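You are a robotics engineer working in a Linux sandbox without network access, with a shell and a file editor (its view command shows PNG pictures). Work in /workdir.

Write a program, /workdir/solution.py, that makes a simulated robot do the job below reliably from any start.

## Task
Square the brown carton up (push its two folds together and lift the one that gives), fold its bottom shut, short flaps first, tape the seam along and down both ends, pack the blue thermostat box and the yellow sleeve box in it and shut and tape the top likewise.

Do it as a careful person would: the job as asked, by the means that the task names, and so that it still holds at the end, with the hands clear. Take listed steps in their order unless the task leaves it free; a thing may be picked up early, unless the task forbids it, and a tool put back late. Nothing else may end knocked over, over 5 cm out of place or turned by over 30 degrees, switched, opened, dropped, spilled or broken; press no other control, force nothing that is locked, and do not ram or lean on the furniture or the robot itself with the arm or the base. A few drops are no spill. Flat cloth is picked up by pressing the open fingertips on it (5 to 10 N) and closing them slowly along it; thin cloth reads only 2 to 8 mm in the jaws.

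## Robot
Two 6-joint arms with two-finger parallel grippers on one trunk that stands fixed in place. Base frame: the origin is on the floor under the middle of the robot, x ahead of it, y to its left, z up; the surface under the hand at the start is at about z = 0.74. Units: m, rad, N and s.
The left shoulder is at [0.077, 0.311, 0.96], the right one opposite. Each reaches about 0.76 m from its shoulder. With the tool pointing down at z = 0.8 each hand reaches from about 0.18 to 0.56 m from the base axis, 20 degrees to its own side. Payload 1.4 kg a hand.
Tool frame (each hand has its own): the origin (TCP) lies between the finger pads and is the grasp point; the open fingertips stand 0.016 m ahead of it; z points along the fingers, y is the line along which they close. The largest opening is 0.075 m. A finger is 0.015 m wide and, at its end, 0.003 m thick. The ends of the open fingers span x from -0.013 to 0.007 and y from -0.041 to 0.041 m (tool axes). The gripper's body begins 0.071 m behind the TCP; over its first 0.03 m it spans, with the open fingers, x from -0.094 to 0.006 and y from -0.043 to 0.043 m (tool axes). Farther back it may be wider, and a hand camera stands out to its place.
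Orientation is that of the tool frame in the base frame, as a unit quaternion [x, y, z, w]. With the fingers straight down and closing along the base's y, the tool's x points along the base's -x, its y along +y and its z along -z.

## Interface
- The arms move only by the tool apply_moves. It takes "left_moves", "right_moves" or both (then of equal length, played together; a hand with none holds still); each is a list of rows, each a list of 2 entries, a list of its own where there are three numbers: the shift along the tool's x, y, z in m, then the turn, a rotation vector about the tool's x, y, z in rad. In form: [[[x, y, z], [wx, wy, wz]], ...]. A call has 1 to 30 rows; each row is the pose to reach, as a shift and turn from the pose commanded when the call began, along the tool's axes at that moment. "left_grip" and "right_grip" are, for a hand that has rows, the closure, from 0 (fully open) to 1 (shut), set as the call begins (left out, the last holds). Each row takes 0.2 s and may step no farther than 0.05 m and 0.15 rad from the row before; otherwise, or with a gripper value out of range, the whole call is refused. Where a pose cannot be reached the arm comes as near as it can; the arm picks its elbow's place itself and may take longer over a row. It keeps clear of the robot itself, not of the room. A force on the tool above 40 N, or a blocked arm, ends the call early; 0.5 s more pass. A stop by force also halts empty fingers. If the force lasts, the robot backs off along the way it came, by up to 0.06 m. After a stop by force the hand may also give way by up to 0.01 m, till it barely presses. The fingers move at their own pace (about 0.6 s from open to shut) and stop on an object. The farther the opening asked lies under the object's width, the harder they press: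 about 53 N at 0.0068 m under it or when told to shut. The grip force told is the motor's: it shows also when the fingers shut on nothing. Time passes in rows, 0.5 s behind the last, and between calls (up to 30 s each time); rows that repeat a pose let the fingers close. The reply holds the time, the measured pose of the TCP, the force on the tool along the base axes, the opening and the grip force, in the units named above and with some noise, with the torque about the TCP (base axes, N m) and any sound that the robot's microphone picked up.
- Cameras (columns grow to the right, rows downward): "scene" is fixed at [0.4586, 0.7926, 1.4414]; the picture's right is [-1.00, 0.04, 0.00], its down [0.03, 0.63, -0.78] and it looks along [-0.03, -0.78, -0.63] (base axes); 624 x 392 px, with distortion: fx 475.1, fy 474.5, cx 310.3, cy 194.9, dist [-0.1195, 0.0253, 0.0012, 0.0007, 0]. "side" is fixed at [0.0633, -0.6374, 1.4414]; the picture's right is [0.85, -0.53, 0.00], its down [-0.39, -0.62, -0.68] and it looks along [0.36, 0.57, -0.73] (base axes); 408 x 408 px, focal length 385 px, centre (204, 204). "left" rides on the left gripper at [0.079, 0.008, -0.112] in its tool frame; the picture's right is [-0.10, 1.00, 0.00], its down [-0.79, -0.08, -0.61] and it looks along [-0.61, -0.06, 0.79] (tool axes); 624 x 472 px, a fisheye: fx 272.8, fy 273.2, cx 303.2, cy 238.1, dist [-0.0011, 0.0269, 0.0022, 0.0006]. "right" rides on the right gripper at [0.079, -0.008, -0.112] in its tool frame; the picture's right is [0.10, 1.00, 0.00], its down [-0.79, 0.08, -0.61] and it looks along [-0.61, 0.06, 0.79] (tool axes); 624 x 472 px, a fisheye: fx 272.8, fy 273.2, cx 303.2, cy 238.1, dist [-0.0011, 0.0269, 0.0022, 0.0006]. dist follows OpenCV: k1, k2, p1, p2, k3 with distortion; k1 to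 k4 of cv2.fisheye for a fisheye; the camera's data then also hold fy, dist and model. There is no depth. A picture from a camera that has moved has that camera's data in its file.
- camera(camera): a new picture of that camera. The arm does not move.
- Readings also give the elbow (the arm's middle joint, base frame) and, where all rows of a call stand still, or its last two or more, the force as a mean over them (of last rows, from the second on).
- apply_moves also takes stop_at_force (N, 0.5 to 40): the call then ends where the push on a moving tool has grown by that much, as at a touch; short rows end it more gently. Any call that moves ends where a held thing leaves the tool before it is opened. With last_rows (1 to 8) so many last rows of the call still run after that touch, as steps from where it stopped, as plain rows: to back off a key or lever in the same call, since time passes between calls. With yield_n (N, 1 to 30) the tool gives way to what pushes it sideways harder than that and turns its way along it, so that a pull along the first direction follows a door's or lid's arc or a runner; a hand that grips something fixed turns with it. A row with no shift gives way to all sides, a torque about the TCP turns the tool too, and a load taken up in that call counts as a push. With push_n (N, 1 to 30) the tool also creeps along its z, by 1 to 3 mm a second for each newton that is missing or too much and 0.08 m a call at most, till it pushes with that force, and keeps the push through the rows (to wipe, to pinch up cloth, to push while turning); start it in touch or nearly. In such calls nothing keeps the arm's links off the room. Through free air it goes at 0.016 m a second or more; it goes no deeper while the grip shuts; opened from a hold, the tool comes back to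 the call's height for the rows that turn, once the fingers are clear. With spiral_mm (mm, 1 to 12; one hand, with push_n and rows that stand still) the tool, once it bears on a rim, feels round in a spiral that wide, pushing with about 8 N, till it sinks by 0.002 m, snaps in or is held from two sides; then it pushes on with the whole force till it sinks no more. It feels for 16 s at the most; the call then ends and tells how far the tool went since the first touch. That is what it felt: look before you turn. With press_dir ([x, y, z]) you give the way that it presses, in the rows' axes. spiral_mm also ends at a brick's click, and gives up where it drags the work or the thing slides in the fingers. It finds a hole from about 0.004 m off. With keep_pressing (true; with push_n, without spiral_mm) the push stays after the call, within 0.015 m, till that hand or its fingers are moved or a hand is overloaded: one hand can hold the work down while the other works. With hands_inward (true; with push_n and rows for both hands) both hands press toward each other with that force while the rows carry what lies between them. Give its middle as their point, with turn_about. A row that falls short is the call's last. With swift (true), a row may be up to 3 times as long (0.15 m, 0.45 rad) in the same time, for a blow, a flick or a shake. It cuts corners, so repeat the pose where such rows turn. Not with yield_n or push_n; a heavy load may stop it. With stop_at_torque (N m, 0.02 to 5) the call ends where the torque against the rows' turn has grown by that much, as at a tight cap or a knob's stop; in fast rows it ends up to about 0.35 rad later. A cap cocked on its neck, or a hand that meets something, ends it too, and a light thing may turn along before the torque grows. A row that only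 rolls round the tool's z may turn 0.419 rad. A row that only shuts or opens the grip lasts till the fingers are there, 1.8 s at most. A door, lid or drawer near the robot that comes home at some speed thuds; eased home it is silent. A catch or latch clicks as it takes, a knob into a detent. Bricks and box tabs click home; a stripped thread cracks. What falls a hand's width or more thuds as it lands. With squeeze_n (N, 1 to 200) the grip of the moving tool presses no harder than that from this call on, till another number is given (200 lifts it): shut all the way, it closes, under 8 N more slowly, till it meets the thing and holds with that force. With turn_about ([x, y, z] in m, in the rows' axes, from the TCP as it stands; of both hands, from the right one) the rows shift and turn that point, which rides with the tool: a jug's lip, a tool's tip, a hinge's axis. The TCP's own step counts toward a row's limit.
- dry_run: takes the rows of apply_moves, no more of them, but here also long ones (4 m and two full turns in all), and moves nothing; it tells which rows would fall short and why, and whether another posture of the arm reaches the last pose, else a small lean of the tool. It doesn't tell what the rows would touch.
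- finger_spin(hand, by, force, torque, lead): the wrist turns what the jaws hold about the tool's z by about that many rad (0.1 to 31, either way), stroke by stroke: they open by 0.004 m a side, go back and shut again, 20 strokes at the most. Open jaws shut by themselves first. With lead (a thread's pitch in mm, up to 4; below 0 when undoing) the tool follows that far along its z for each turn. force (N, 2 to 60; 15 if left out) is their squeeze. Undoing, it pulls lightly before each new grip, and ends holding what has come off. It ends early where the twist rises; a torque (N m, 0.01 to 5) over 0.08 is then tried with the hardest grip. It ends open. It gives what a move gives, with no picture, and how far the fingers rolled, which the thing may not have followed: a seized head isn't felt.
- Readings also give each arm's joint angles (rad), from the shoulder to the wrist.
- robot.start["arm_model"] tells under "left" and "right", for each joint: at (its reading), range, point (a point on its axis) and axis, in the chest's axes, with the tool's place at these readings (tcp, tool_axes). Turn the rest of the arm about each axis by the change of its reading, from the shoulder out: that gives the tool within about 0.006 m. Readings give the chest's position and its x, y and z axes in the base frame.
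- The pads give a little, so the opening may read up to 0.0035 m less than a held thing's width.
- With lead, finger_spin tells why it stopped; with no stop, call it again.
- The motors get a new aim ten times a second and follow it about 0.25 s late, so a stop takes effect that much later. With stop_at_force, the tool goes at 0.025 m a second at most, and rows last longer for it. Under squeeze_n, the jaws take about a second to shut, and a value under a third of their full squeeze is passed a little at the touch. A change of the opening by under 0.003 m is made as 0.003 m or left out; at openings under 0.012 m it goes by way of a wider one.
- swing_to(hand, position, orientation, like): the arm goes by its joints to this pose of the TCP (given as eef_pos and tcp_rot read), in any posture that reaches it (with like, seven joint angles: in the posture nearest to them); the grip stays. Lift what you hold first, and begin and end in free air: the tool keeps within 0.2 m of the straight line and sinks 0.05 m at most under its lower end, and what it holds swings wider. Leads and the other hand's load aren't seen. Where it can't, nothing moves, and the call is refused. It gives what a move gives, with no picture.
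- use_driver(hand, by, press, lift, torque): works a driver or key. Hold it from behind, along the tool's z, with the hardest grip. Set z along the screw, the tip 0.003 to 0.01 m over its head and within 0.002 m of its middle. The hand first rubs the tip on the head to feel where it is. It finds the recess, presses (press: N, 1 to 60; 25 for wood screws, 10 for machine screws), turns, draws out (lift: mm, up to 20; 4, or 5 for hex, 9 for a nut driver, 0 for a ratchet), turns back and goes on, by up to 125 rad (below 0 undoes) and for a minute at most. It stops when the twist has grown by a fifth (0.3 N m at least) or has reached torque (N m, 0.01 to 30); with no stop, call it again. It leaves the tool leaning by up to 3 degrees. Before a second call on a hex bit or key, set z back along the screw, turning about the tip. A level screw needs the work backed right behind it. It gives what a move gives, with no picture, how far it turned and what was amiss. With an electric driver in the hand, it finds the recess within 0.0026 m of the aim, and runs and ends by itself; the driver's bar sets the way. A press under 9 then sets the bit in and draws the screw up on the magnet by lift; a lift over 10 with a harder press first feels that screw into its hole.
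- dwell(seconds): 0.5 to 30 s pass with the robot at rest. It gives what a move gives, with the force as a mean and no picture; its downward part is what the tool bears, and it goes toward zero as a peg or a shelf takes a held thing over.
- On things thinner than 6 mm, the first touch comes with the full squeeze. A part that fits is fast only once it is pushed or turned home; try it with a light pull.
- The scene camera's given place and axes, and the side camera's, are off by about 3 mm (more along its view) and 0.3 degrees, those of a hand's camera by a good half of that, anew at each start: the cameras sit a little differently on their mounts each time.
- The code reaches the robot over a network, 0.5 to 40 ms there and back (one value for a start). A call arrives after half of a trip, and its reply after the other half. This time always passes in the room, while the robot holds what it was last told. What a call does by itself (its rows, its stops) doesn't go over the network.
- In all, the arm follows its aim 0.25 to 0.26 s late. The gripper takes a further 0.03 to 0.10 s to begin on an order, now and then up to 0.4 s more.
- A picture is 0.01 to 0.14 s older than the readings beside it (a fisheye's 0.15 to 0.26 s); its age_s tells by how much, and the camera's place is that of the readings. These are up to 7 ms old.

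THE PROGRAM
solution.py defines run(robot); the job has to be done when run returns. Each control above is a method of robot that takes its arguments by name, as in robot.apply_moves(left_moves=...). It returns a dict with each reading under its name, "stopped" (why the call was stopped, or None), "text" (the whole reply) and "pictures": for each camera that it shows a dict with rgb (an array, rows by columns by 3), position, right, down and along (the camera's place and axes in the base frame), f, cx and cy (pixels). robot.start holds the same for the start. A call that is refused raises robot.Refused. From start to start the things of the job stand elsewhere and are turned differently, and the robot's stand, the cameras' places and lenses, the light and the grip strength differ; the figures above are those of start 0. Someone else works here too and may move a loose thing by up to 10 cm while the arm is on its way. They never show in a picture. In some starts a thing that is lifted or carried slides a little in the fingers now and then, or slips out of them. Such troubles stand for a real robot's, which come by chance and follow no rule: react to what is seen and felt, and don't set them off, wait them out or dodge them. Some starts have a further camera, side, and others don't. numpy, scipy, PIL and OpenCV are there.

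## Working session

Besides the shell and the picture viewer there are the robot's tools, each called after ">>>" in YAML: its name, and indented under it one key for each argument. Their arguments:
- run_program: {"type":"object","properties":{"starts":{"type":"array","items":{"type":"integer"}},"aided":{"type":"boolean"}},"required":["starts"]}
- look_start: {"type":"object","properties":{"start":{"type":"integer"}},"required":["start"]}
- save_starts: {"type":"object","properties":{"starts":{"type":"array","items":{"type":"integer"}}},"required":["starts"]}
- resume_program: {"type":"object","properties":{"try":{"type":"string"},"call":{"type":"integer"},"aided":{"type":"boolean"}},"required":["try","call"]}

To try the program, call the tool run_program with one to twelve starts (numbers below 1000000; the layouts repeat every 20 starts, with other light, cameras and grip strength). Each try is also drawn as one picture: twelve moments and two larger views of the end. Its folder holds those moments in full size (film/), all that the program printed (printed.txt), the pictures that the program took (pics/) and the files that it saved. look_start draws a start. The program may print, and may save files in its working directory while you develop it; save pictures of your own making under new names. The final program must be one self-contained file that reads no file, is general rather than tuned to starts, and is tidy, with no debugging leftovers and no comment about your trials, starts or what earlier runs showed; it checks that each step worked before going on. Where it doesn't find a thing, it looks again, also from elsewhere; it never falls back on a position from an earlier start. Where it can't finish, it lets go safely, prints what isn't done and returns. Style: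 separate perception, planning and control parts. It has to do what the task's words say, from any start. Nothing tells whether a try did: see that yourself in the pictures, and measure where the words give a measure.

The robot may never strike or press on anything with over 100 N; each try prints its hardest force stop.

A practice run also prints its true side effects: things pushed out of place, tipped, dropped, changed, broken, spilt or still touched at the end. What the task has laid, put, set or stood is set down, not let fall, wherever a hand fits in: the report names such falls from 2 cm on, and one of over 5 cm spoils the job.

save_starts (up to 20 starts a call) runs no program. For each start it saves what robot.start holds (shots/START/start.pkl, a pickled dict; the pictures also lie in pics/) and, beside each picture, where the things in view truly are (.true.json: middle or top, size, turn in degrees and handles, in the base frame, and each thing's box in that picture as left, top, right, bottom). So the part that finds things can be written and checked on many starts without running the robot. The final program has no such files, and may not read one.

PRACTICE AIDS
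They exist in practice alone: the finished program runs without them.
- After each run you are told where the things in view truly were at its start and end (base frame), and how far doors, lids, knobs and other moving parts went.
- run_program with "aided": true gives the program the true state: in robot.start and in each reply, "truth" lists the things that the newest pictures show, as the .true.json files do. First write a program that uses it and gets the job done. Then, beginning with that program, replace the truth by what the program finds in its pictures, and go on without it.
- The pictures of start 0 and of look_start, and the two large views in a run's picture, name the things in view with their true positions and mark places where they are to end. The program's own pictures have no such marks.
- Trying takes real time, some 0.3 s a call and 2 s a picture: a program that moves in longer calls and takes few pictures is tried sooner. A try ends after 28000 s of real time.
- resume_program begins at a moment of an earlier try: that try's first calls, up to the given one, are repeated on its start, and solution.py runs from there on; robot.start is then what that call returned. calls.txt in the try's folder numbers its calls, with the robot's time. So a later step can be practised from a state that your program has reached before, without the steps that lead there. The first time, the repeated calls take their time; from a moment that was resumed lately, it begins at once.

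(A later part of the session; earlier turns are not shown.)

```bash
cd /workdir && cat src/g_steps.py
```

```text
# ---------------------------------------------------------------------------------------------
# The job: getting ready
# ---------------------------------------------------------------------------------------------

BOXES = {"yellow sleeve box": "yellow", "blue thermostat box": "blue"}
FLAT = Carton(lying=True, wall=2.0)


def survey(cell):
    """Finds the carton and the leaflet from the fixed cameras, with the arms aside if need be."""
    for attempt in range(3):
        pictures = cell.eyes.take(*cell.eyes.fixed, *HANDS[:2 * attempt])
        carton, scores = search(FLAT, pictures, turn=60)
        if scores.max() > 0.7:
            break
        if attempt == 0:
            cell.rest(*HANDS)
        else:
            cell.travel("right", Pose([0.3, -0.3, 1.05], ry(-25) @ DOWN))
    else:
        raise Trouble("the carton is not to be seen")
    cell.things["carton"] = carton
    find_leaflet(cell, pictures)


def find_leaflet(cell, pictures):
    cell.screen(pictures, "leaflet")
    leaflet, scores = search(Leaflet(), pictures, turn=45)
    if scores.max() > 0.55:
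        cell.things["leaflet"] = leaflet
        log("leaflet", leaflet.x, leaflet.y, leaflet.yaw, scores) #dev


def calibrate(cell):
    """Learns how each arm truly stands, by looking at the flat carton in several postures."""
    body, eyes, doubts = cell.body, cell.eyes, PLACE
    for hand in ("right", "left"):
        cell.rest(OTHER[hand])
        pictures = eyes.take(*eyes.fixed)
        carton = cell.measure([cell.things["carton"]], PLACE, pictures)
        if hand == "right" or (carton and carton.moved_from(cell.things["carton"]) > 0.015):
            cell.things["carton"], doubts = carton or cell.things["carton"], PLACE
        carton = cell.things["carton"]
        postures, _ = viewpoints(cell.room(hand), eyes.mounts[hand], carton.pose.p,
                                 far=0.45 if hand == "left" else 0.36, steepness=32)
        for q in spread_out(postures, body.q[hand], 5):
            cell.travel(hand, q)
            pictures += eyes.take(hand)
            pictures[-1].doubt = (0.0012, 0.2)
        pictures += eyes.take("scene")
        cell.screen(pictures, "carton")
        fit = Calibration(hand, carton, doubts, pictures)
        log_fit(fit); log("cal", hand, fit.arm.offsets / DEG, (fit.arm.base - IDEAL[hand].base) * 1e3, fit.arm.mount_error * [1e3, 1e3, 1e3, 1, 1, 1]) #dev
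        if fit.quality < 0.7 or (fit.match < 0.4 * fit.seen - 5).any():
            raise Trouble("the pictures of the carton do not agree")
        body.arms[hand], cell.things["carton"] = fit.arm, fit.thing
        doubts = {"x": 0.0005, "y": 0.0005, "yaw": 0.15}


def find_things(cell):
    """Finds the boxes and the tape gun. The calibrated cameras look where the fixed ones point."""
    cell.rest("right")
    pictures = cell.view("left", [0.46, 0.05, TABLE], [0.33, 0.15, 1.1], near=0.33, far=0.45)
    pictures += cell.view("right", [0.44, -0.6, TABLE], [0.33, -0.55, 1.05], near=0.3, far=0.42)
    pictures += cell.eyes.take(*cell.eyes.fixed)
    find_leaflet(cell, pictures)
    wanted = [(Box(name=name, colour=colour), 90) for name, colour in BOXES.items()]
    for thing, turn in wanted + [(Gun(), 180)]:
        cell.screen(pictures, thing.name)
        thing = search(thing, pictures, turn=turn)[0]
        hand = "left" if thing.y > -0.2 else "right"
        cell.things[thing.name] = (cell.measure([thing], PLACE, pictures)
                                   or cell.seek([thing], PLACE, (hand,), 0.4, turn))
    cell.unknown = []


# Boxes

BOX_SQUEEZE = 12
IN_HAND = {"x": 0.012, "y": 0.002, "z": 0.008, "yaw": 2, "pitch": 10}
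SLOTS = [(0.335, 0.205, 0), (0.5, 0.205, 0)]
HANDOVERS = list(product((0.42, 0.36), (0.0, -0.04), (0, 30, 60)))


def box_grasps(tilts=(0, -15, 15, -30, 30, -45), shifts=(0, -0.025, 0.025), leans=(0, -15, 15)):
    """Grasps across a box's width, the plainest first, as (turn, tilt, shift, lean)."""
    grasps = product((0, 180), tilts, shifts, leans)
    return sorted(grasps, key=lambda g: abs(g[1]) + 800 * abs(g[2]) + 5 * abs(g[3]))


def box_grasp(turn, tilt, shift, lean):
    """The tool's pose in the box's frame."""
    return Pose(R=rz(turn)) @ Pose([shift, 0, 0.03], rx(lean) @ ry(tilt) @ DOWN)


def pick_box(cell, hand, name, plan):
    """Grasps and lifts a box. plan(box) gives the grasp, which is returned."""
    body, chosen = cell.body, []

    def stances(box):
        chosen.append(plan(box))
        return {hand: (box.base @ box_grasp(*chosen[-1])).backed(0.03).raised(0.04)}

    box, grasp = cell.approach(name, PLACE, stances, grip=0), chosen[-1]
    pose = box.base @ box_grasp(*grasp)
    body.move(step=0.02, rest=2, **{hand: [pose.backed(0.03).raised(0.01), pose]})
    body.grip([hand], 1, BOX_SQUEEZE, rows=7)
    if abs(body.opening[hand] - BOX_SIZE[1]) > 0.008:
        body.grip([hand], 0)
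        body.move(**{hand: [pose.raised(0.08)]})
        raise Trouble(f"the {name} is not between the fingers")
    cell.held[hand] = cell.things.pop(name).but(origin=Pose()).at(box_grasp(*grasp[:3], 0).inv())
    body.carried[hand] = [(2.0, cell.held[hand].base.p)]
    body.move(step=0.015, rest=2, **{hand: [pose.raised(0.07)]})
    return grasp


def feel_and_look(cell, hand, doubts):
    """Checks that the hand still holds its thing, and measures how it sits in the fingers."""
    held, (picture,) = cell.held[hand], cell.eyes.take(hand)
    if cell.body.opening[hand] < 0.012:
        raise Trouble(f"the {held.name} has slipped out of the fingers")
    tool = cell.body.arms[hand].tool(picture.joints)
    picture.doubt = (0.001, 0.15)
    fit = Fit(held.but(origin=tool), doubts, [picture], (40, 24, 12, 6, 4))
    log_fit(fit) #dev
    if fit.quality > 0.5:
        cell.held[hand] = fit.thing.but(origin=Pose())
    return cell.held[hand]


def let_go(cell, hand, closure=0.0):
    """Opens the hand; its thing is then taken to stand where it is."""
    body, held = cell.body, cell.held[hand]
    thing = held.but(origin=Thing.origin).at(body.pose(hand) @ held.base)
    cell.things[held.name] = thing.but(z=0.0, pitch=0.0, roll=0.0)
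    cell.held[hand], body.carried[hand] = None, []
    body.grip([hand], closure)


def put_box(cell, hand, place):
    """Sets the box in the hand down with its base at a pose."""
    body = cell.body
    cell.travel(hand, place.raised(0.06) @ cell.held[hand].base.inv())
    pose = place.raised(0.001) @ feel_and_look(cell, hand, IN_HAND).base.inv()
    body.move(step=0.015, rest=2, **{hand: [pose.raised(0.03), pose]})
    let_go(cell, hand)
    body.move(rest=2, **{hand: [pose.backed(0.03).raised(0.01), pose.backed(0.03).raised(0.05)]})


def plan_box_move(cell, hand, box, spots):
    """A grasp and a place, at one of the spots (x, y, yaw), with which this hand can move it."""
    rooms = cell.rooms(box.name, opening=OPEN)
    spots = sorted(spots, key=lambda spot: abs(spot[0] - box.x) > 0.09)
    places = [on_table(x, y, yaw + turn) for x, y, yaw in spots for turn in (0, 180)]
    others = cell.obstacles(box.name)
    clear = [place for place in places if not any(
        block.distance(box.at(place).solids()[0].spheres()[:, :3]).min() < 0.03 for block in others)]

    def rate(place, grasp):
        pose = place @ box_grasp(*grasp)
        return ease(rooms, {hand: [pose, pose.backed(0.03).raised(0.05)]})

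    def best_place(grasp):
        ratings = [min(rate(place, grasp[:3] + (0,)), 0.015) for place in clear]
        return max(ratings, default=-1), ratings

    def rate_grasp(grasp):
        rating = rate(box.base, grasp)
        return min(rating, best_place(grasp)[0]) if rating > 0 else rating

    grasp = choose(box_grasps(), rate_grasp, f"move the {box.name}", 0.015, 0.004)
    return grasp, clear[np.argmax(best_place(grasp)[1])]


def move_box(cell, hand, name, spots):
    plans = []

    def plan(box):
        plans.append(plan_box_move(cell, hand, box, spots))
        return plans[-1][0]

    pick_box(cell, hand, name, plan)
    put_box(cell, hand, plans[-1][1])
    cell.look(name, hands=(hand,))


def can_move_box(cell, hand, name, spots):
    try:
        return bool(plan_box_move(cell, hand, cell.things[name], spots))
    except Trouble:
        return False


def in_slot(box):
    return abs(wrap(box.yaw, 180)) < 12 and any(np.hypot(box.x - x, box.y - y) < 0.02
                                                for x, y, _ in SLOTS)


def clear_the_table(cell):
    """Lines the boxes up on the left, out of the way. The right hand passes on a far one."""
    for _ in range(6):
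        waiting = sorted((name for name in BOXES if not in_slot(cell.things[name])),
                         key=lambda name: -cell.things[name].y)
        if not waiting:
            return
        ready = [name for name in waiting if can_move_box(cell, "left", name, SLOTS)]
        if ready:
            move_box(cell, "left", ready[0], SLOTS)
        else:
            move_box(cell, "right", waiting[-1], HANDOVERS)
            cell.rest("right")
    raise Trouble("the boxes do not stay where they are put")
```

```bash
cd /workdir && cat src/h_carton.py
```

```text
# ---------------------------------------------------------------------------------------------
# The job: the carton
# ---------------------------------------------------------------------------------------------

def tip_at(point, R):
    """The tool's pose with its fingertips at a point."""
    return Pose(point - R @ FINGERTIP, R)


def pressing(point, R, force):
    return Press(tip_at(point, R), force, point)


def drawn_back(cell, carton, gap=0.015):
    """The carton, as much nearer to the robot as it needs to be to keep off the leaflet."""
    if "leaflet" not in cell.things:
        return carton
    corners = cell.things["leaflet"].board.inv() @ carton.hull().corners()
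    return carton.but(x=carton.x - max(0, (corners[:, 0].max() + gap) / cos(28)))


def slide_into_place(cell):
    """Drags the flat carton, with a fingertip of each hand, to where it can be worked on."""
    body = cell.body
    goal = max((drawn_back(cell, FLAT.but(x=0.42, y=-0.145, yaw=yaw)) for yaw in (-15, -8, 0)),
               key=lambda carton: carton.x - 0.001 * carton.yaw)

    def stages(carton, hand, style, force=0):
        azimuth, dip, x = style
        spot = [x, 0.13 * SIDE[hand], 0.009]
        R = frame(heading(azimuth, dip), -X)
        return [pressing(carton.base.toward(goal.base, share) @ spot, R, -force * Z)
                for share in np.linspace(0, 1, 5)]

    def styles(carton):
        rooms = cell.rooms("carton")
        left = choose(product((-60, -80), (60, 50, 40), (0, -0.03, 0.03, 0.07)),
                      lambda style: ease(rooms, {"left": stages(carton, "left", style)}),
                      "slide the carton", 0.025)
        right = choose(product((30, 90, 140), (75, 60), (0, 0.03, 0.06)),
                       lambda style: ease(rooms, {"left": stages(carton, "left", left),
                                                  "right": stages(carton, "right", style)}),
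                       "slide the carton", 0.022)
        return {"left": left, "right": right}

    def ways(carton, force):
        return {hand: stages(carton, hand, style, force) for hand, style in styles(carton).items()}

    for _ in range(3):
        if cell.things["carton"].moved_from(goal) < 0.02:
            return
        carton = cell.approach("carton", PLACE, lambda c: {
            hand: way[0].raised(0.05) for hand, way in ways(c, 0).items()}, grip=1)
        light, firm = ways(carton, 0), ways(carton, 7)
        body.move(step=0.012, rest=2, **{hand: [light[hand][0], firm[hand][0]] for hand in HANDS})
        body.move(step=0.012, rest=2, **firm)
        body.move(rest=3, **{hand: [light[hand][-1].raised(0.06)] for hand in HANDS})
        cell.things["carton"] = goal
        cell.look("carton")
    if cell.things["carton"].moved_from(goal) > 0.04:
        raise Trouble("the flat carton does not slide")


OPENED = {**PLACE, "wall": 12}


class Folds:
    """The poses in which the edges of the fingertips bear right on the lying carton's two folds.
    Only there does a squeeze open it. 'lag' is how much higher each hand feels the table."""

    def __init__(self, carton):
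        self.front = carton.base @ Pose(Y * (WIDTH * cos(carton.wall) + LENGTH) / 2)
        self.lag = dict.fromkeys(HANDS, 0.0)

    def edge(self, hand, spot, force):
        R = self.front.R @ frame(heading(-80, 37) if hand == "left" else heading(85, 45), -X)
        tip = self.front.raised(self.lag[hand]) @ spot - 0.003 * R[:, 1] * np.sign(R[2, 1])
        return pressing(tip, R, self.front.R @ force)

    @staticmethod
    def chord(wall):
        return np.array([0, -LENGTH - WIDTH * cos(wall), CARD + WIDTH * sin(wall)])

    def left(self, push=0.0, out=0.0, down=0.0):
        return self.edge("left", [0, out, 0.0048], [0, -push, -down])

    def right(self, wall, push=0.0, out=0.0):
        chord = self.chord(wall)
        return self.edge("right", chord - out * Y, -push * unit(chord))

    def squeezing(self, walls, push):
        return {"left": [self.left(0.8 * push, down=3)], "right": [self.right(w, push) for w in walls]}

    def outside(self, wall, pose):
        """How far a pose of the right hand is outside the fold of a carton that is open so far."""
        return (pose.p - self.right(wall).p) @ self.front.R @ unit(self.chord(wall))


def set_tips_to_folds(cell):
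    """Feels for the table beside the folds, and closes in on them."""
    body = cell.body
    doubts = PLACE if cell.things["carton"].wall < 5 else OPENED
    carton = cell.approach("carton", doubts, lambda c: {
        "left": Folds(c).left(out=0.025).raised(0.04),
        "right": Folds(c).right(c.wall, out=0.025).raised(0.035)}, grip=1)
    folds, wall = Folds(carton), carton.wall
    touches = {"left": folds.left(out=0.018, down=2),
               "right": folds.edge("right", folds.chord(wall) * Y + [0, -0.018, 0.0042], -2 * Z)}
    body.move(step=0.012, rest=3, **{hand: [p, p.raised(-0.005)] for hand, p in touches.items()})
    folds.lag = {hand: body.pose(hand).p[2] - pose.p[2] for hand, pose in touches.items()}
    log('lag', folds.lag) #dev
    body.move(step=0.005, rest=2, left=[folds.left(0, 0.01, 1), folds.left(0, 0.002, 2)],
              right=[folds.right(wall, out=0.018), folds.right(wall, out=0.008)])
    body.move(step=0.005, rest=2, **folds.squeezing([wall], 6))
    return carton, folds


def square_up(cell):
    """Pushes the two folds together and lifts the right one. The walls are bent well past square,
    since they spring back."""
    body = cell.body
    flat, folds = set_tips_to_folds(cell)
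    half, rest = max(flat.wall, 40), flat.wall
    body.move(step=0.008, rest=2, **folds.squeezing(np.linspace(flat.wall, half, 6), 8))
    for push in (12, 16, 20, 24):
        if folds.outside(half, body.pose("right")) > 0.008:
            body.move(step=0.004, rest=3, **folds.squeezing([half], push))
    tell('half'); log(folds.outside(half, body.pose("right"))) #dev
    opened = cell.measure([flat.sheared(half, "near")], OPENED, cell.eyes.take("scene", *HANDS), 0.01, 5)
    if opened and opened.wall > 25:
        body.move(step=0.015, **folds.squeezing(np.linspace(half, 112, 12), 3))
        body.move(step=0.005, rest=3, **folds.squeezing([116, 120, 125], 3))
        tell('far') #dev
        half, rest = 120, 62.0
    body.move(step=0.02, **folds.squeezing(np.linspace(half, rest - 2, 12), 1))
    body.move(rest=2, left=[folds.left(out=0.05).raised(0.02), folds.left(out=0.1).raised(0.08)],
              right=[folds.right(rest, out=0.04), folds.right(rest, out=0.06).raised(0.05)])
    cell.things["carton"] = flat.sheared(max(rest, 10.0), "near")
    if cell.look("carton", OPENED).wall < 45:
        raise Trouble("the carton has not opened")


def tipping(carton, goal, grasp):
    """The right hand's poses, on the upper flap, that stand the lying carton up as the goal."""
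    first_bend, skew, along, side = grasp
    below = FLAP if carton.under < 45 else CARD / 2
    edge = np.array([-WIDTH * sin(carton.wall) / 2 - CARD, 0, -HEIGHT / 2 - below])
    hinge = carton.pose.inv() @ carton.hinge("far")
    hand = Pose([0, along, 0.06], rx(skew) @ frame(-Z, side * Y))
    poses = []
    for angle, bend in ((0, first_bend), (20, first_bend - 17), (45, 0), (60, 0), (75, -3), (90, -5)):
        share = min(angle / 60, 1)
        R = rz(carton.yaw + share * (goal.yaw - carton.yaw)) @ ry(angle - 90)
        foot = (1 - share) * (carton.pose @ edge) + share * (goal.pose @ edge)
        poses.append(Pose(foot - R @ edge, R) @ hinge @ Pose(R=ry(bend)) @ hand)
    return poses


def stand_up(cell, places):
    """Takes the lying carton by its upper flap and stands it on its far end, so that it will be at
    one of the places (x, y, yaw) once it is square. The hand holds on."""
    body, plans = cell.body, []

    def ways(carton, place, grasp):
        goal = carton.but(lying=False, wall=90.0, x=place[0], y=place[1], yaw=place[2])
        goal = goal.sheared(carton.wall, "far")
        poses = tipping(carton, goal, grasp)
        low = poses[0].raised(0.012 - 0.06 * sin(grasp[0]))
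        return goal, [low.shifted(-0.04 * carton.base.R[:, 0]), low] + poses

    def rate(carton, place, grasp):
        way = ways(carton, place, grasp)[1]
        return min(ease(cell.rooms("carton", opening=OPEN), {"right": way[:3]}),
                   ease(cell.rooms("carton"), {"right": way[3:]}))

    def stances(carton):
        options = product(places, product((32, 45, 55), (30, 15, 0, 45), (0.035, 0), (-1, 1)))
        plans.append(choose(options, lambda o: rate(carton, *o), "stand the carton up", 0.022))
        log("tip plan", plans[-1]) #dev
        return {"right": ways(carton, *plans[-1])[1][0]}

    doubts = OPENED if cell.things["carton"].under < 45 else PLACE
    goal, way = ways(cell.approach("carton", doubts, stances, grip=0), *plans[-1])
    body.move(step=0.01, right=way[:3])
    if not pinch_card(cell, "right"):
        raise Trouble("the upper flap is not between the fingers")
    body.move(step=0.012, turn=2.5, right=way[3:], rest=3)
    body.relax("right")
    cell.things["carton"] = goal


def pinch_card(cell, hand):
    """Shuts a hand on a flap. Returns whether it has it."""
    cell.body.grip([hand], 1, rows=6)
    cell.engaged.add(hand)
    return 0.0012 < cell.body.opening[hand] < 0.012


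def release_card(cell, hand):
    """Opens a hand on a flap and draws it off along its fingers."""
    body = cell.body
    pose = body.pose(hand)
    body.move(grip=0.6, rest=3, **{hand: [pose]})
    body.move(step=0.012, rest=2, **{hand: [pose.backed(0.06)]})
    cell.engaged.discard(hand)


STANDING = {**PLACE, "wall": 10, "sway": 3, "near": 8, "left": 8, "far": 8, "right": 8}


def true_up(cell):
    """While the right hand holds the far flap, the left fingertip pushes the near wall along until
    the carton stays square."""
    body = cell.body

    def push(carton, wall, style, out=0.0):
        point = carton.sheared(wall, "far").walls()["left"][1] @ [0.005 + out, 0.05, 0.03]
        return tip_at(point, carton.base.R @ frame(heading(*style), -X))

    def way(carton, goal, style):
        return [push(carton, carton.wall, style, 0.035)] + [
            push(carton, wall, style) for wall in np.linspace(carton.wall, goal, 6)]

    def style(carton):
        held = [body.pose("right")] * 7
        return choose(product((-80, -65, -50), (35, 25, 45)), lambda s: ease(
            cell.rooms("carton"), {"left": way(carton, 115, s), "right": held}), "square the carton")

    carton = cell.approach("carton", STANDING, lambda c: {"left": way(c, 90, style(c))[0]}, 1, HANDS)
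    chosen, goal = style(carton), 96.0
    for _ in range(5):
        if carton.wall > 87:
            return
        poses = way(carton, goal, chosen)
        body.move(step=0.01, left=poses, rest=3)
        tell(f'pushed {goal:.0f}') #dev
        body.move(step=0.012, left=[push(carton, wall, chosen) for wall in np.linspace(goal, 75, 3)]
                  + [push(carton, 75, chosen, 0.03)], rest=2)
        cell.things["carton"] = carton.sheared(max(carton.wall, 80), "far")
        carton = cell.look("carton", STANDING)
        goal = min(goal + 4 + 1.5 * (90 - carton.wall), 133)
    if carton.wall < 78:
        raise Trouble("the carton does not stay square")


def stand_bottom_up(cell):
    stand_up(cell, [(0.345, -0.08, 9), (0.345, -0.1, 6)])
    tell('stood') #dev
    true_up(cell)
    release_card(cell, "right")
    tell('free') #dev


def between_tips(hand, pivot, yaw, pitch, force=0.0, out=0.0):
    """A fingertip on the carton's end wall, on the line along the seam through a pivot."""
    outward = rz(yaw) @ Y * SIDE[hand]
    R = rz(yaw) @ ry(-pitch) @ frame([0, -SIDE[hand], -1], -X)
    return pressing(pivot + outward * (LENGTH / 2 + 0.004 + out), R, -force * outward)


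def squeezing_way(hand, stages):
    """A hand's poses that squeeze the carton, take it through stages (pivot, yaw, pitch) and let
    it go."""
    way = [between_tips(hand, *stages[0], 0, out) for out in (0.035, 0.005)]
    for a, b in zip(stages, stages[1:]):
        way += [between_tips(hand, *[u + share * (v - u) for u, v in zip(a, b)], 7)
                for share in (0, 0.33, 0.67)]
    return way + [between_tips(hand, *stages[-1], *push) for push in ((7, 0), (0, 0.003), (0, 0.035))]


def roll(cell, spot, landed, goal, goal_spot):
    """Takes the carton between two fingertips, by a spot on the near side of its end walls, and
    rolls it a quarter turn away from the robot; its weight swings it the way that the hands turn.
    Then it is slid from where it has landed to its goal."""
    body = cell.body

    def way(carton, hand, pitch, spared):
        first, down, last = carton.pose @ spot, landed.pose @ goal_spot, goal.pose @ goal_spot
        corners = (carton.hull().corners() - first) @ carton.base.R
        radius = np.hypot(corners[:, 0].max(), corners[:, 2].min())
        ready = np.array([np.clip(first[0], 0.365, 0.39), down[1], first[2]])
        high = np.array([down[0] - 0.42 * radius, down[1], TABLE + radius + 0.01])
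        return squeezing_way(hand, [
            (first, carton.yaw, pitch), (ready, 0, 52 - spared), (high, 0, 20), (high, 0, spared - 12),
            ((high + down) / 2 + 0.005 * Z, 0, spared - 12), (down, 0, spared - 12), (last, goal.yaw, 5)])

    def ways(carton):
        rooms = cell.rooms("carton")
        return {hand: way(carton, hand, *choose(
            [(pitch, spared) for spared in (0, 4, 8) for pitch in (52 - spared, 38, 24, 10)],
            lambda style: ease(rooms, {hand: way(carton, hand, *style)}), "roll the carton over", 0.012))
            for hand in HANDS}

    plan = ways(cell.approach("carton", SHUT if cell.things["carton"].under < 45 else PLACE, lambda c: {
        hand: way[0] for hand, way in ways(c).items()}, grip=1))
    body.move(step=0.006, rest=2, **{hand: way[:3] for hand, way in plan.items()})
    for tag, a, b in (('ready', 3, 6), ('high', 6, 9), ('turned', 9, 12), ('down', 12, 18), ('last', 18, 21)): body.move(step=0.01, turn=3, **{hand: way[a:b] for hand, way in plan.items()}); tell(tag) #dev
    #body.move(step=0.01, turn=3, rest=2, **{hand: way[3:-2] for hand, way in plan.items()})
    body.move(step=0.008, rest=2, **{hand: way[-2:] for hand, way in plan.items()})
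    cell.things["carton"] = goal


def turn_over(cell):
    """Lays the carton, which stands on its top flaps, on its side."""
    before = cell.things["carton"]
    lying = drawn_back(cell, Carton(lying=True, under=90.0, x=0.43, y=-0.05))
    roll(cell, [-0.04, 0, -0.009], lying, lying, [0.04, 0, 0.009])
    if not cell.look("carton", PLACE, others=[before]).lying:
        raise Trouble("the carton has not rolled over")


def stand_upright(cell):
    before, spot = cell.things["carton"], [0, 0, 0.033]
    landed = drawn_back(cell, Carton(under=90.0, x=0.42, y=-0.05))
    roll(cell, spot, landed, drawn_back(cell, landed.but(x=0.365, y=-0.005, yaw=20.0)), spot)
    if cell.look("carton", UPRIGHT, others=[before]).lying:
        raise Trouble("the carton has not stood up")


SHUT = {**PLACE, "sway": 3}
UPRIGHT = {**PLACE, "near": 8, "left": 8, "far": 8, "right": 8}


def free_measures(carton):
    """What may have changed about a standing carton."""
    return STANDING if carton.under < 45 else UPRIGHT
```

```bash
cd /workdir && cat src/i_flaps.py src/j_tape.py
```

```text
# Flaps

LONG_FLAP = {"left": "near", "right": "far"}
CREASED = 44.0
TRACK = 0.015
BAR_DIP = 54
BAR_TIP, BAR_HEEL = np.array([-0.004, 0, 0.016]), np.array([-0.09, 0, -0.052])


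def creasing_ways(carton, pitch):
    """Both hands' poses that bend the short flaps in and let them up again. The fingers' sloping
    sides meet the flaps' edges and so press the carton down, which keeps it from shearing."""
    def on_flap(hand, bend):
        lean = np.interp(bend, (0, 30, 95), (-5, 5, 25))
        out = np.interp(bend, (0, 25), (0.009, 0.005))
        flap = carton.flap(hand, bend)
        R = carton.rim.R @ ry(-pitch) @ rx(-SIDE[hand] * lean) @ DOWN
        return pressing(flap @ [out, 0, 0.06], R, -flap.R[:, 0] * 3 * max(bend, 0) / 90)

    bends = (-22, -5, 10, 25, 40, 55, 70, 85, 98, 70, 45, 25)
    return {hand: [on_flap(hand, bend) for bend in bends] for hand in HANDS}


def short_flap_ways(carton, style):
    """Both fingertips' poses that fold the short flaps; then the right fingers' sloping edge slides
    on until it lies across both, and the left tip leaves."""
    azimuth, pitch = style
    rim = carton.rim
    tools = {"left": rim.R @ ry(-pitch) @ rx(-32) @ DOWN,
             "right": rim.R @ frame(heading(azimuth, BAR_DIP), Z)}

    def on_flap(hand, bend, radius):
        flap = carton.flap(hand, bend)
        point = flap @ [0.006, 0, radius] + rim.R[:, 0] * TRACK
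        return pressing(point, tools[hand], -flap.R[:, 0] * 3.5 * max(bend, 0) / 90)

    def across(y, height, force):
        pose = Pose(rim @ [TRACK, y, height] - tools["right"] @ BAR_TIP, tools["right"])
        return Press(pose, -force * Z, pose @ ((BAR_TIP + BAR_HEEL) / 2))

    right = [on_flap("right", bend, 0.06) for bend in np.linspace(carton.right - 25, 88, 9)]
    left = [on_flap("left", bend, np.interp(bend, (50, 88), (0.06, 0.035)))
            for bend in np.linspace(carton.left - 25, 88, 9)]
    right += [across(-0.04, 0.005, 2), across(0.042, 0.005, 2)] + [across(0.042, -0.002, 6)] * 2
    right += [across(0.052, -0.002, 6)]
    left += [on_flap("left", 103, 0.029)] * 3
    left += [on_flap("left", 60, 0.03).raised(0.01), on_flap("left", 0, 0.05).shifted(0.04 * rim.R[:, 1])]
    return {"left": left, "right": right}


def flap_grip(carton, hand, bend, pitch, lead=0, back=0.0):
    """The pose in which a hand holds its long flap by the end. With a lead, the hand is rolled
    ahead of the flap."""
    R = ry(-lead) @ frame([0, cos(pitch), -sin(pitch)], -SIDE[hand] * Z)
    return (carton.flap(LONG_FLAP[hand], bend) @ Pose([0, -0.092, 0.054], R)).backed(back)


def long_flap_way(carton, hand, style):
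    """Poses that take a long flap, crease it and bring it back to about where it will rest."""
    pitch, lead = style
    bend = getattr(carton, LONG_FLAP[hand])
    way = [flap_grip(carton, hand, bend, pitch, max(lead - bend, 0), back) for back in (0.05, 0)]
    return way + [flap_grip(carton, hand, max(b, bend), pitch) for b in (25, 38, 52, 66, 82, 62, CREASED)]


def long_flap_style(cell, carton, hand):
    shut, wide = cell.rooms("carton"), cell.rooms("carton", opening=OPEN)

    def rate(style):
        way = long_flap_way(carton, hand, style)
        return min(ease(wide, {hand: way[:2]}), ease(shut, {hand: way[2:]}))

    pitches = (20, 15, 25, 10, 30, 5) if hand == "left" else (30, 35, 25, 40, 20, 45)
    return choose(product(pitches, (0, 15, 22)), rate, f"fold the {LONG_FLAP[hand]} flap", 0.018)


def short_flap_style(cell, carton):
    rooms = cell.rooms("carton")
    return choose(product((90, 96), (12, 0)), lambda style: ease(rooms, short_flap_ways(carton, style)),
                  "fold the short flaps", 0.015)


def crease_short_flaps(cell):
    """Gives the short flaps a first bend. Once they lean inward, they keep the carton square."""
    def ways(carton):
        return creasing_ways(carton, choose((18, 25, 32), lambda pitch: ease(
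            cell.rooms("carton"), creasing_ways(carton, pitch)), "crease the short flaps"))

    carton = cell.approach("carton", STANDING, lambda c: {
        hand: way[0] for hand, way in ways(c).items()}, grip=1)
    cell.body.move(step=0.009, rest=2, **ways(carton))
    cell.things["carton"] = carton.but(wall=90.0, left=48.0, right=48.0)
    carton = cell.look("carton", STANDING, others=[carton])
    if min(carton.left, carton.right) < 25:
        raise Trouble("the short flaps have not been creased")


def fold_short_flaps(cell):
    """Folds the short flaps and leaves the right hand lying across them."""
    body = cell.body

    def plan(carton):
        return short_flap_ways(carton, short_flap_style(cell, carton))

    carton = cell.approach("carton", free_measures(cell.things["carton"]), lambda c: {
        hand: way[0] for hand, way in plan(c).items()}, grip=1)
    ways = plan(carton)
    body.move(step=0.009, rest=2, **ways)
    tell('bar') #dev
    cell.things["carton"] = carton.but(left=90.0, right=90.0)
    cell.engaged.add("right")


def take_long_flap(cell, hand):
    """Grips the hand's long flap. Returns the poses that crease it, and the hand's pitch."""
    doubts = {**free_measures(cell.things["carton"]), "left": 0.1, "right": 0.1}
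    carton = cell.approach("carton", doubts, lambda c: {
        hand: long_flap_way(c, hand, long_flap_style(cell, c, hand))[0]}, grip=0)
    style = long_flap_style(cell, carton, hand)
    way = long_flap_way(carton, hand, style)
    cell.body.move(step=0.01, **{hand: way[:2]})
    if not pinch_card(cell, hand):
        raise Trouble(f"the {LONG_FLAP[hand]} flap is not between the fingers")
    return way[2:], style[0]


def crease_long_flap(cell, hand, way):
    cell.body.move(step=0.01, turn=5, rest=4, **{hand: way[:-2]})
    tell('down') #dev
    cell.body.move(step=0.01, turn=5, **{hand: way[-2:]})
    cell.things["carton"] = cell.things["carton"].but(**{LONG_FLAP[hand]: CREASED})


def carry(cell, place, pitch):
    """Slides the carton to a place by its near flap, which the left hand holds."""
    carton = cell.things["carton"]
    goal = carton.at(place)
    start, end = (flap_grip(c, "left", CREASED, pitch) for c in (carton, goal))
    cell.body.move(step=0.012, turn=3, rest=3, left=[start.raised(0.004), end.raised(0.004), end])
    cell.things["carton"] = goal


def fold_flaps(cell):
    """Folds the short flaps, creases the long ones over them, and brings the carton to where its
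    seam can be taped."""
    body = cell.body
    fold_short_flaps(cell)
    way, pitch = take_long_flap(cell, "left")
    body.move(step=0.01, turn=5, left=way[:2], rest=2)
    bar = body.pose("right")
    body.move(step=0.015, right=[bar.raised(0.02), bar.backed(0.12).raised(0.02)])
    cell.engaged.discard("right")
    crease_long_flap(cell, "left", way[2:])
    crease_long_flap(cell, "right", take_long_flap(cell, "right")[0])
    release_card(cell, "right")
    tell('far up') #dev
    cell.rest("right")
    carry(cell, taping_place(cell, pitch), pitch)
    release_card(cell, "left")
    tell('carried') #dev


# ---------------------------------------------------------------------------------------------
# The job: tape
# ---------------------------------------------------------------------------------------------

GUN_WEIGHT, GUN_CENTRE = 5.0, np.array([0.018, 0, 0.029])
GUN_IN_HAND = {"x": 0.008, "y": 0.002, "z": 0.005, "yaw": 2, "pitch": 8, "roll": 2}
# The gun is moved with the camera toward its handle's end, and used with the camera toward its nose.
MOVING_GRASP = Pose([-0.064, HANDLE[1], 0.026], frame(heading(0, 62), -X))
WORKING_GRASP = Pose([-0.064, HANDLE[1], 0.024], frame(heading(0, 76), X))


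def grasp_ease(cell, base, grasp):
    pose = base @ grasp
    return ease(cell.rooms("tape gun", opening=OPEN), {"right": [pose, pose.backed(0.07)]})


def grip_gun(cell, grasp):
    body = cell.body
    gun = cell.approach("tape gun", PLACE, lambda g: {"right": (g.base @ grasp).backed(0.07)}, 0)
    cell.gun_home = cell.gun_home or gun.base
    pose = gun.base @ grasp
    body.move(step=0.015, rest=2, right=[pose.backed(0.03), pose])
    body.grip(["right"], 1, rows=6)
    if abs(body.opening["right"] - 0.021) > 0.006:
        raise Trouble("the tape gun's handle is not between the fingers")
    held = cell.held["right"] = cell.things.pop("tape gun").but(origin=Pose()).at(grasp.inv())
    body.carried["right"] = [(GUN_WEIGHT, held.base @ GUN_CENTRE)]
    return gun.base


def set_gun_down(cell, place):
    """Lowers the gun from just above a place, and lets go."""
    body = cell.body
    held = feel_and_look(cell, "right", GUN_IN_HAND)
    pose = place @ held.base.inv()
    body.move(step=0.006, rest=2, right=[pose.raised(0.012), pose])
    body.carried["right"] = []
    body.move(step=0.006, right=[pose])
    let_go(cell, "right")
    body.move(step=0.02, rest=2, right=[pose.backed(0.07)])
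    return cell.look("tape gun", hands=("right",))


def move_gun(cell, place):
    start = grip_gun(cell, MOVING_GRASP)
    way = [start.toward(place, share).raised(0.014) @ MOVING_GRASP for share in np.linspace(0, 1, 4)]
    cell.body.move(step=0.012, turn=4, rest=2, right=way)
    return set_gun_down(cell, place)


def lay_gun_ready(cell):
    """Turns the gun on the table until the hand can take it the way that it is used."""
    for _ in range(3):
        gun = cell.look("tape gun", hands=("right",))
        if grasp_ease(cell, gun.base, WORKING_GRASP) > 0.01:
            return
        spots = sorted(product(np.arange(0.36, 0.5, 0.03), np.arange(-0.64, -0.5, 0.03), (35, 45, 55)),
                       key=lambda s: np.hypot(s[0] - gun.x, s[1] - gun.y) + 0.001 * s[2])
        spot = choose(spots, lambda s: min(grasp_ease(cell, on_table(*s), grasp)
                                           for grasp in (MOVING_GRASP, WORKING_GRASP)), "turn the tape gun")
        move_gun(cell, on_table(*spot))
    raise Trouble("the tape gun does not lie so that it can be used")


def put_gun_back(cell):
    for _ in range(3):
        if cell.gun_home is None:
            return
        distance, angle = cell.things["tape gun"].base.apart(cell.gun_home)
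        if distance < 0.015 and angle < 10:
            return
        move_gun(cell, cell.gun_home)
    raise Trouble("the tape gun is not back in its place")


# The roller's path, as (along the seam, above the rim, lean of the gun, push along, push down).
END, TOP, DEPTH = LENGTH / 2 + CARD + 0.012, CARD / 2 + 0.012, 0.06
WAITING = (-END - 0.04, 0.02, 10, 0, 0)
ONTO_FIRST_END = [(-END - 0.025, -DEPTH, 10, 0, 0), (-END, -DEPTH, 10, 0, 0), (-END, -DEPTH, 10, 5, 0)]
UP_FIRST_END = [(-END, -0.005, 10, 5, 0)]
FIRST_HALF = [(-END, 0.01, 10, 3, 0), (-0.113, 0.024, 10, 2, 0), (-0.097, 0.024, 10, 0, 0),
              (-0.092, TOP, 10, 1, 4), (-0.04, TOP, 0, 1, 4), (0, TOP, -5, 1, 4)]
SECOND_HALF = [(0.04, TOP, 15, 0, 4), (0.095, TOP, 49, 0, 4), (0.105, TOP, 49, 0, 3),
               (0.117, TOP, 49, 0, 0), (END + 0.005, 0.006, 49, 0, 0), (END + 0.003, -0.005, 49, 0, 0),
               (END, -0.008, 49, -4, 0), (END, -DEPTH, 49, -4, 0)]
CUTTING = [(END, -DEPTH, 31, -4, 0)]
LEAVING = [(END + 0.02, -0.04, 27, 0, 0), (END + 0.025, 0, 12, 0, 0), (END + 0.02, 0.04, 3, 0, 0)]
NOSE_DOWN = np.array([[0, 0, -1.0], [0, -1, 0], [-1, 0, 0]])


def roller_way(carton, held, path):
    """The right hand's poses that take the roller of the gun it holds along a path."""
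    rim, way = carton.rim, []
    for y, z, lean, along, down in path:
        R, roller = rim.R @ rx(-lean) @ NOSE_DOWN, rim @ [0, y, z]
        pose = Pose(roller - R @ ROLLER, R) @ held.base.inv()
        way.append(Press(pose, rim.R @ [0, along, -down], roller))
    return way


def holding(carton, azimuth, height, force=0.0):
    """The left fingers' sloping edge across the seam, ahead of the roller."""
    R, point = carton.rim.R @ frame(heading(azimuth, 56), Z), carton.rim @ [0, 0.06, height]
    return Press(Pose(point - R @ (BAR_TIP + BAR_HEEL) / 2, R), -force * Z, point)


def keeping(carton, azimuth, height, force=0.0):
    """The left fingertip on the far flap, beside the roller's path."""
    R = carton.rim.R @ frame(heading(azimuth, 47), Z)
    return pressing(carton.rim @ [0.056, 0.072, height], R, -force * Z)


def taping_styles(cell, carton):
    """How easy it is to tape a carton, and the best styles of holding and of keeping it."""
    held = Gun(origin=Pose()).at(WORKING_GRASP.inv())
    rooms = {"left": cell.room("left", ["carton"], 0.0, alone=True),
             "right": cell.room("right", ["carton"], 0.022, held, alone=True)}
    first = roller_way(carton, held, [WAITING, ONTO_FIRST_END[0], FIRST_HALF[-2]])
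    last = roller_way(carton, held, [*SECOND_HALF[:2], SECOND_HALF[4], SECOND_HALF[-1], *LEAVING])
    hold = max((ease(rooms, {"right": first, "left": [holding(carton, style, height)
                                                      for height in (0.075, 0, 0)]}), style)
               for style in range(-163, -145, 3))
    keep = max((ease(rooms, {"right": last, "left": [keeping(carton, style, 0)] * len(last)}), style)
               for style in range(-154, -133, 4))
    return min(hold[0], keep[0]), hold[1], keep[1]


def taping_place(cell, pitch):
    carton = cell.things["carton"].but(near=CREASED, far=CREASED)
    rooms = cell.rooms("carton")

    def there(spot):
        return drawn_back(cell, carton.at(on_table(*spot)), 0.01)

    def rate(spot):
        leaving = [flap_grip(there(spot), "left", CREASED, pitch, back=back) for back in (0, 0.06)]
        return min(taping_styles(cell, there(spot))[0], ease(rooms, {"left": leaving}))

    spots = product((0.395, 0.41), (-0.1, -0.08, -0.12, -0.14), (39, 42, 36, 33, 30))
    return there(choose(spots, rate, "tape the carton", 0.019)).base


def hold_flaps_shut(cell):
    body = cell.body
    doubts = {**free_measures(cell.things["carton"]), "left": 0.1, "right": 0.1}
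    cell.view("right", cell.things["carton"].rim.p, cell.things["carton"].rim @ [-0.03, -0.27, 0.13])
    carton = cell.approach("carton", doubts, lambda c: {
        "left": holding(c, taping_styles(cell, c)[1], 0.085)}, 1, HANDS)
    _, hold, keep = taping_styles(cell, carton)
    log('styles', _, hold, keep) #dev
    stages = ((0.065, 0), (0.05, 2), (0.035, 6), (0.02, 10), (0.002, 13))
    body.move(step=0.008, rest=3, left=[holding(carton, hold, *stage) for stage in stages])
    cell.engaged.add("left")
    cell.things["carton"] = carton.but(near=90.0, far=90.0)
    return cell.look("carton", {**doubts, "near": 4, "far": 4}), hold, keep


def lay_tape(cell, carton, hold, keep):
    """Rolls the tape up one end, along the seam and down the other end, and cuts it there."""
    body = cell.body
    cell.travel("right", roller_way(carton, cell.held["right"], [WAITING])[0])
    held = feel_and_look(cell, "right", GUN_IN_HAND)

    def roll(path, step=0.005, rest=0):
        body.heard = ""
        body.move(step=step, turn=3, rest=rest, right=roller_way(carton, held, path))
        tell_gun(carton, path[-1]) #dev
        return body.heard

    roll([WAITING] + ONTO_FIRST_END[:1], 0.015)
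    roll(ONTO_FIRST_END[1:], rest=3)
    if "rip" not in roll(UP_FIRST_END):
        raise Trouble("the tape does not catch on the carton")
    roll(FIRST_HALF, 0.006)
    body.move(step=0.012, rest=2, left=[holding(carton, hold, height) for height in (0.002, 0.025)] + [
        keeping(carton, keep, *stage) for stage in ((0.025, 0), (0.003, 0), (0.003, 10))])
    roll(SECOND_HALF[:2])
    roll(SECOND_HALF[2:])
    if "snap" not in roll(CUTTING, rest=3):
        raise Trouble("the tape has not been cut")
    body.move(step=0.015, right=roller_way(carton, held, LEAVING))
    body.move(step=0.015, left=[keeping(carton, keep, 0.003),
                                keeping(carton, keep, 0.04).shifted(0.02 * carton.rim.R[:, 0])])
    cell.engaged.discard("left")


def tape_seam(cell):
    lay_gun_ready(cell)
    carton, hold, keep = hold_flaps_shut(cell)
    place = grip_gun(cell, WORKING_GRASP)
    cell.body.move(step=0.015, right=[place.raised(0.06) @ WORKING_GRASP])
    lay_tape(cell, carton, hold, keep)
    cell.travel("right", place.raised(0.05) @ cell.held["right"].base.inv())
    set_gun_down(cell, place)


# ---------------------------------------------------------------------------------------------
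# The job: packing
# ---------------------------------------------------------------------------------------------

def pack_box(cell, name):
    """Sets a box down in the middle of the carton, on the one before. The hand is as long as the
    carton, so it goes in upright and along the seam."""
    body, floor = cell.body, 2 * CARD + len(cell.packed) * BOX_SIZE[2]

    def plan(box):
        rooms = cell.rooms(name, opening=OPEN)
        return choose(box_grasps((0,), (0,), (0,)), lambda g: ease(rooms, {
            "left": [box.base @ box_grasp(*g)]}), f"take the {name}")

    def inside(carton, height, tilt=0):
        return carton.base @ Pose([0, -0.003, height], rz(-90) @ ry(-tilt) @ DOWN)

    pick_box(cell, "left", name, plan)
    carton = cell.approach("carton", UPRIGHT, lambda c: {"left": inside(c, 0.24, 14)}, None, HANDS)
    held = feel_and_look(cell, "left", IN_HAND)
    lowest = held.blocks()[0].corners()[:, 2].max()
    way = [inside(carton, 0.24, 14), inside(carton, 0.16, 5), inside(carton, 0.11),
           inside(carton, floor + lowest + 0.001)]
    body.move(step=0.012, rest=3, left=way)
    tell('in') #dev
    let_go(cell, "left", 0.12)
    body.move(step=0.015, rest=2, left=way[2::-1])
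    tell('out', 'left'); log(_D['truth'][name]) #dev
    cell.measure([cell.things[name].but(z=floor)], {**PLACE, 'z': 0.005}, cell.eyes.take('left', 'right'), 0.01, 5) #dev
    cell.things.pop(name)
    cell.packed.append(name)


def pack(cell):
    middle = cell.things["carton"].rim.p
    cell.view("right", middle, middle + [0, -0.3, 0.22])
    for name in BOXES:
        if name not in cell.packed:
            pack_box(cell, name)


def clear_hands(cell):
    cell.rest(*HANDS)
```

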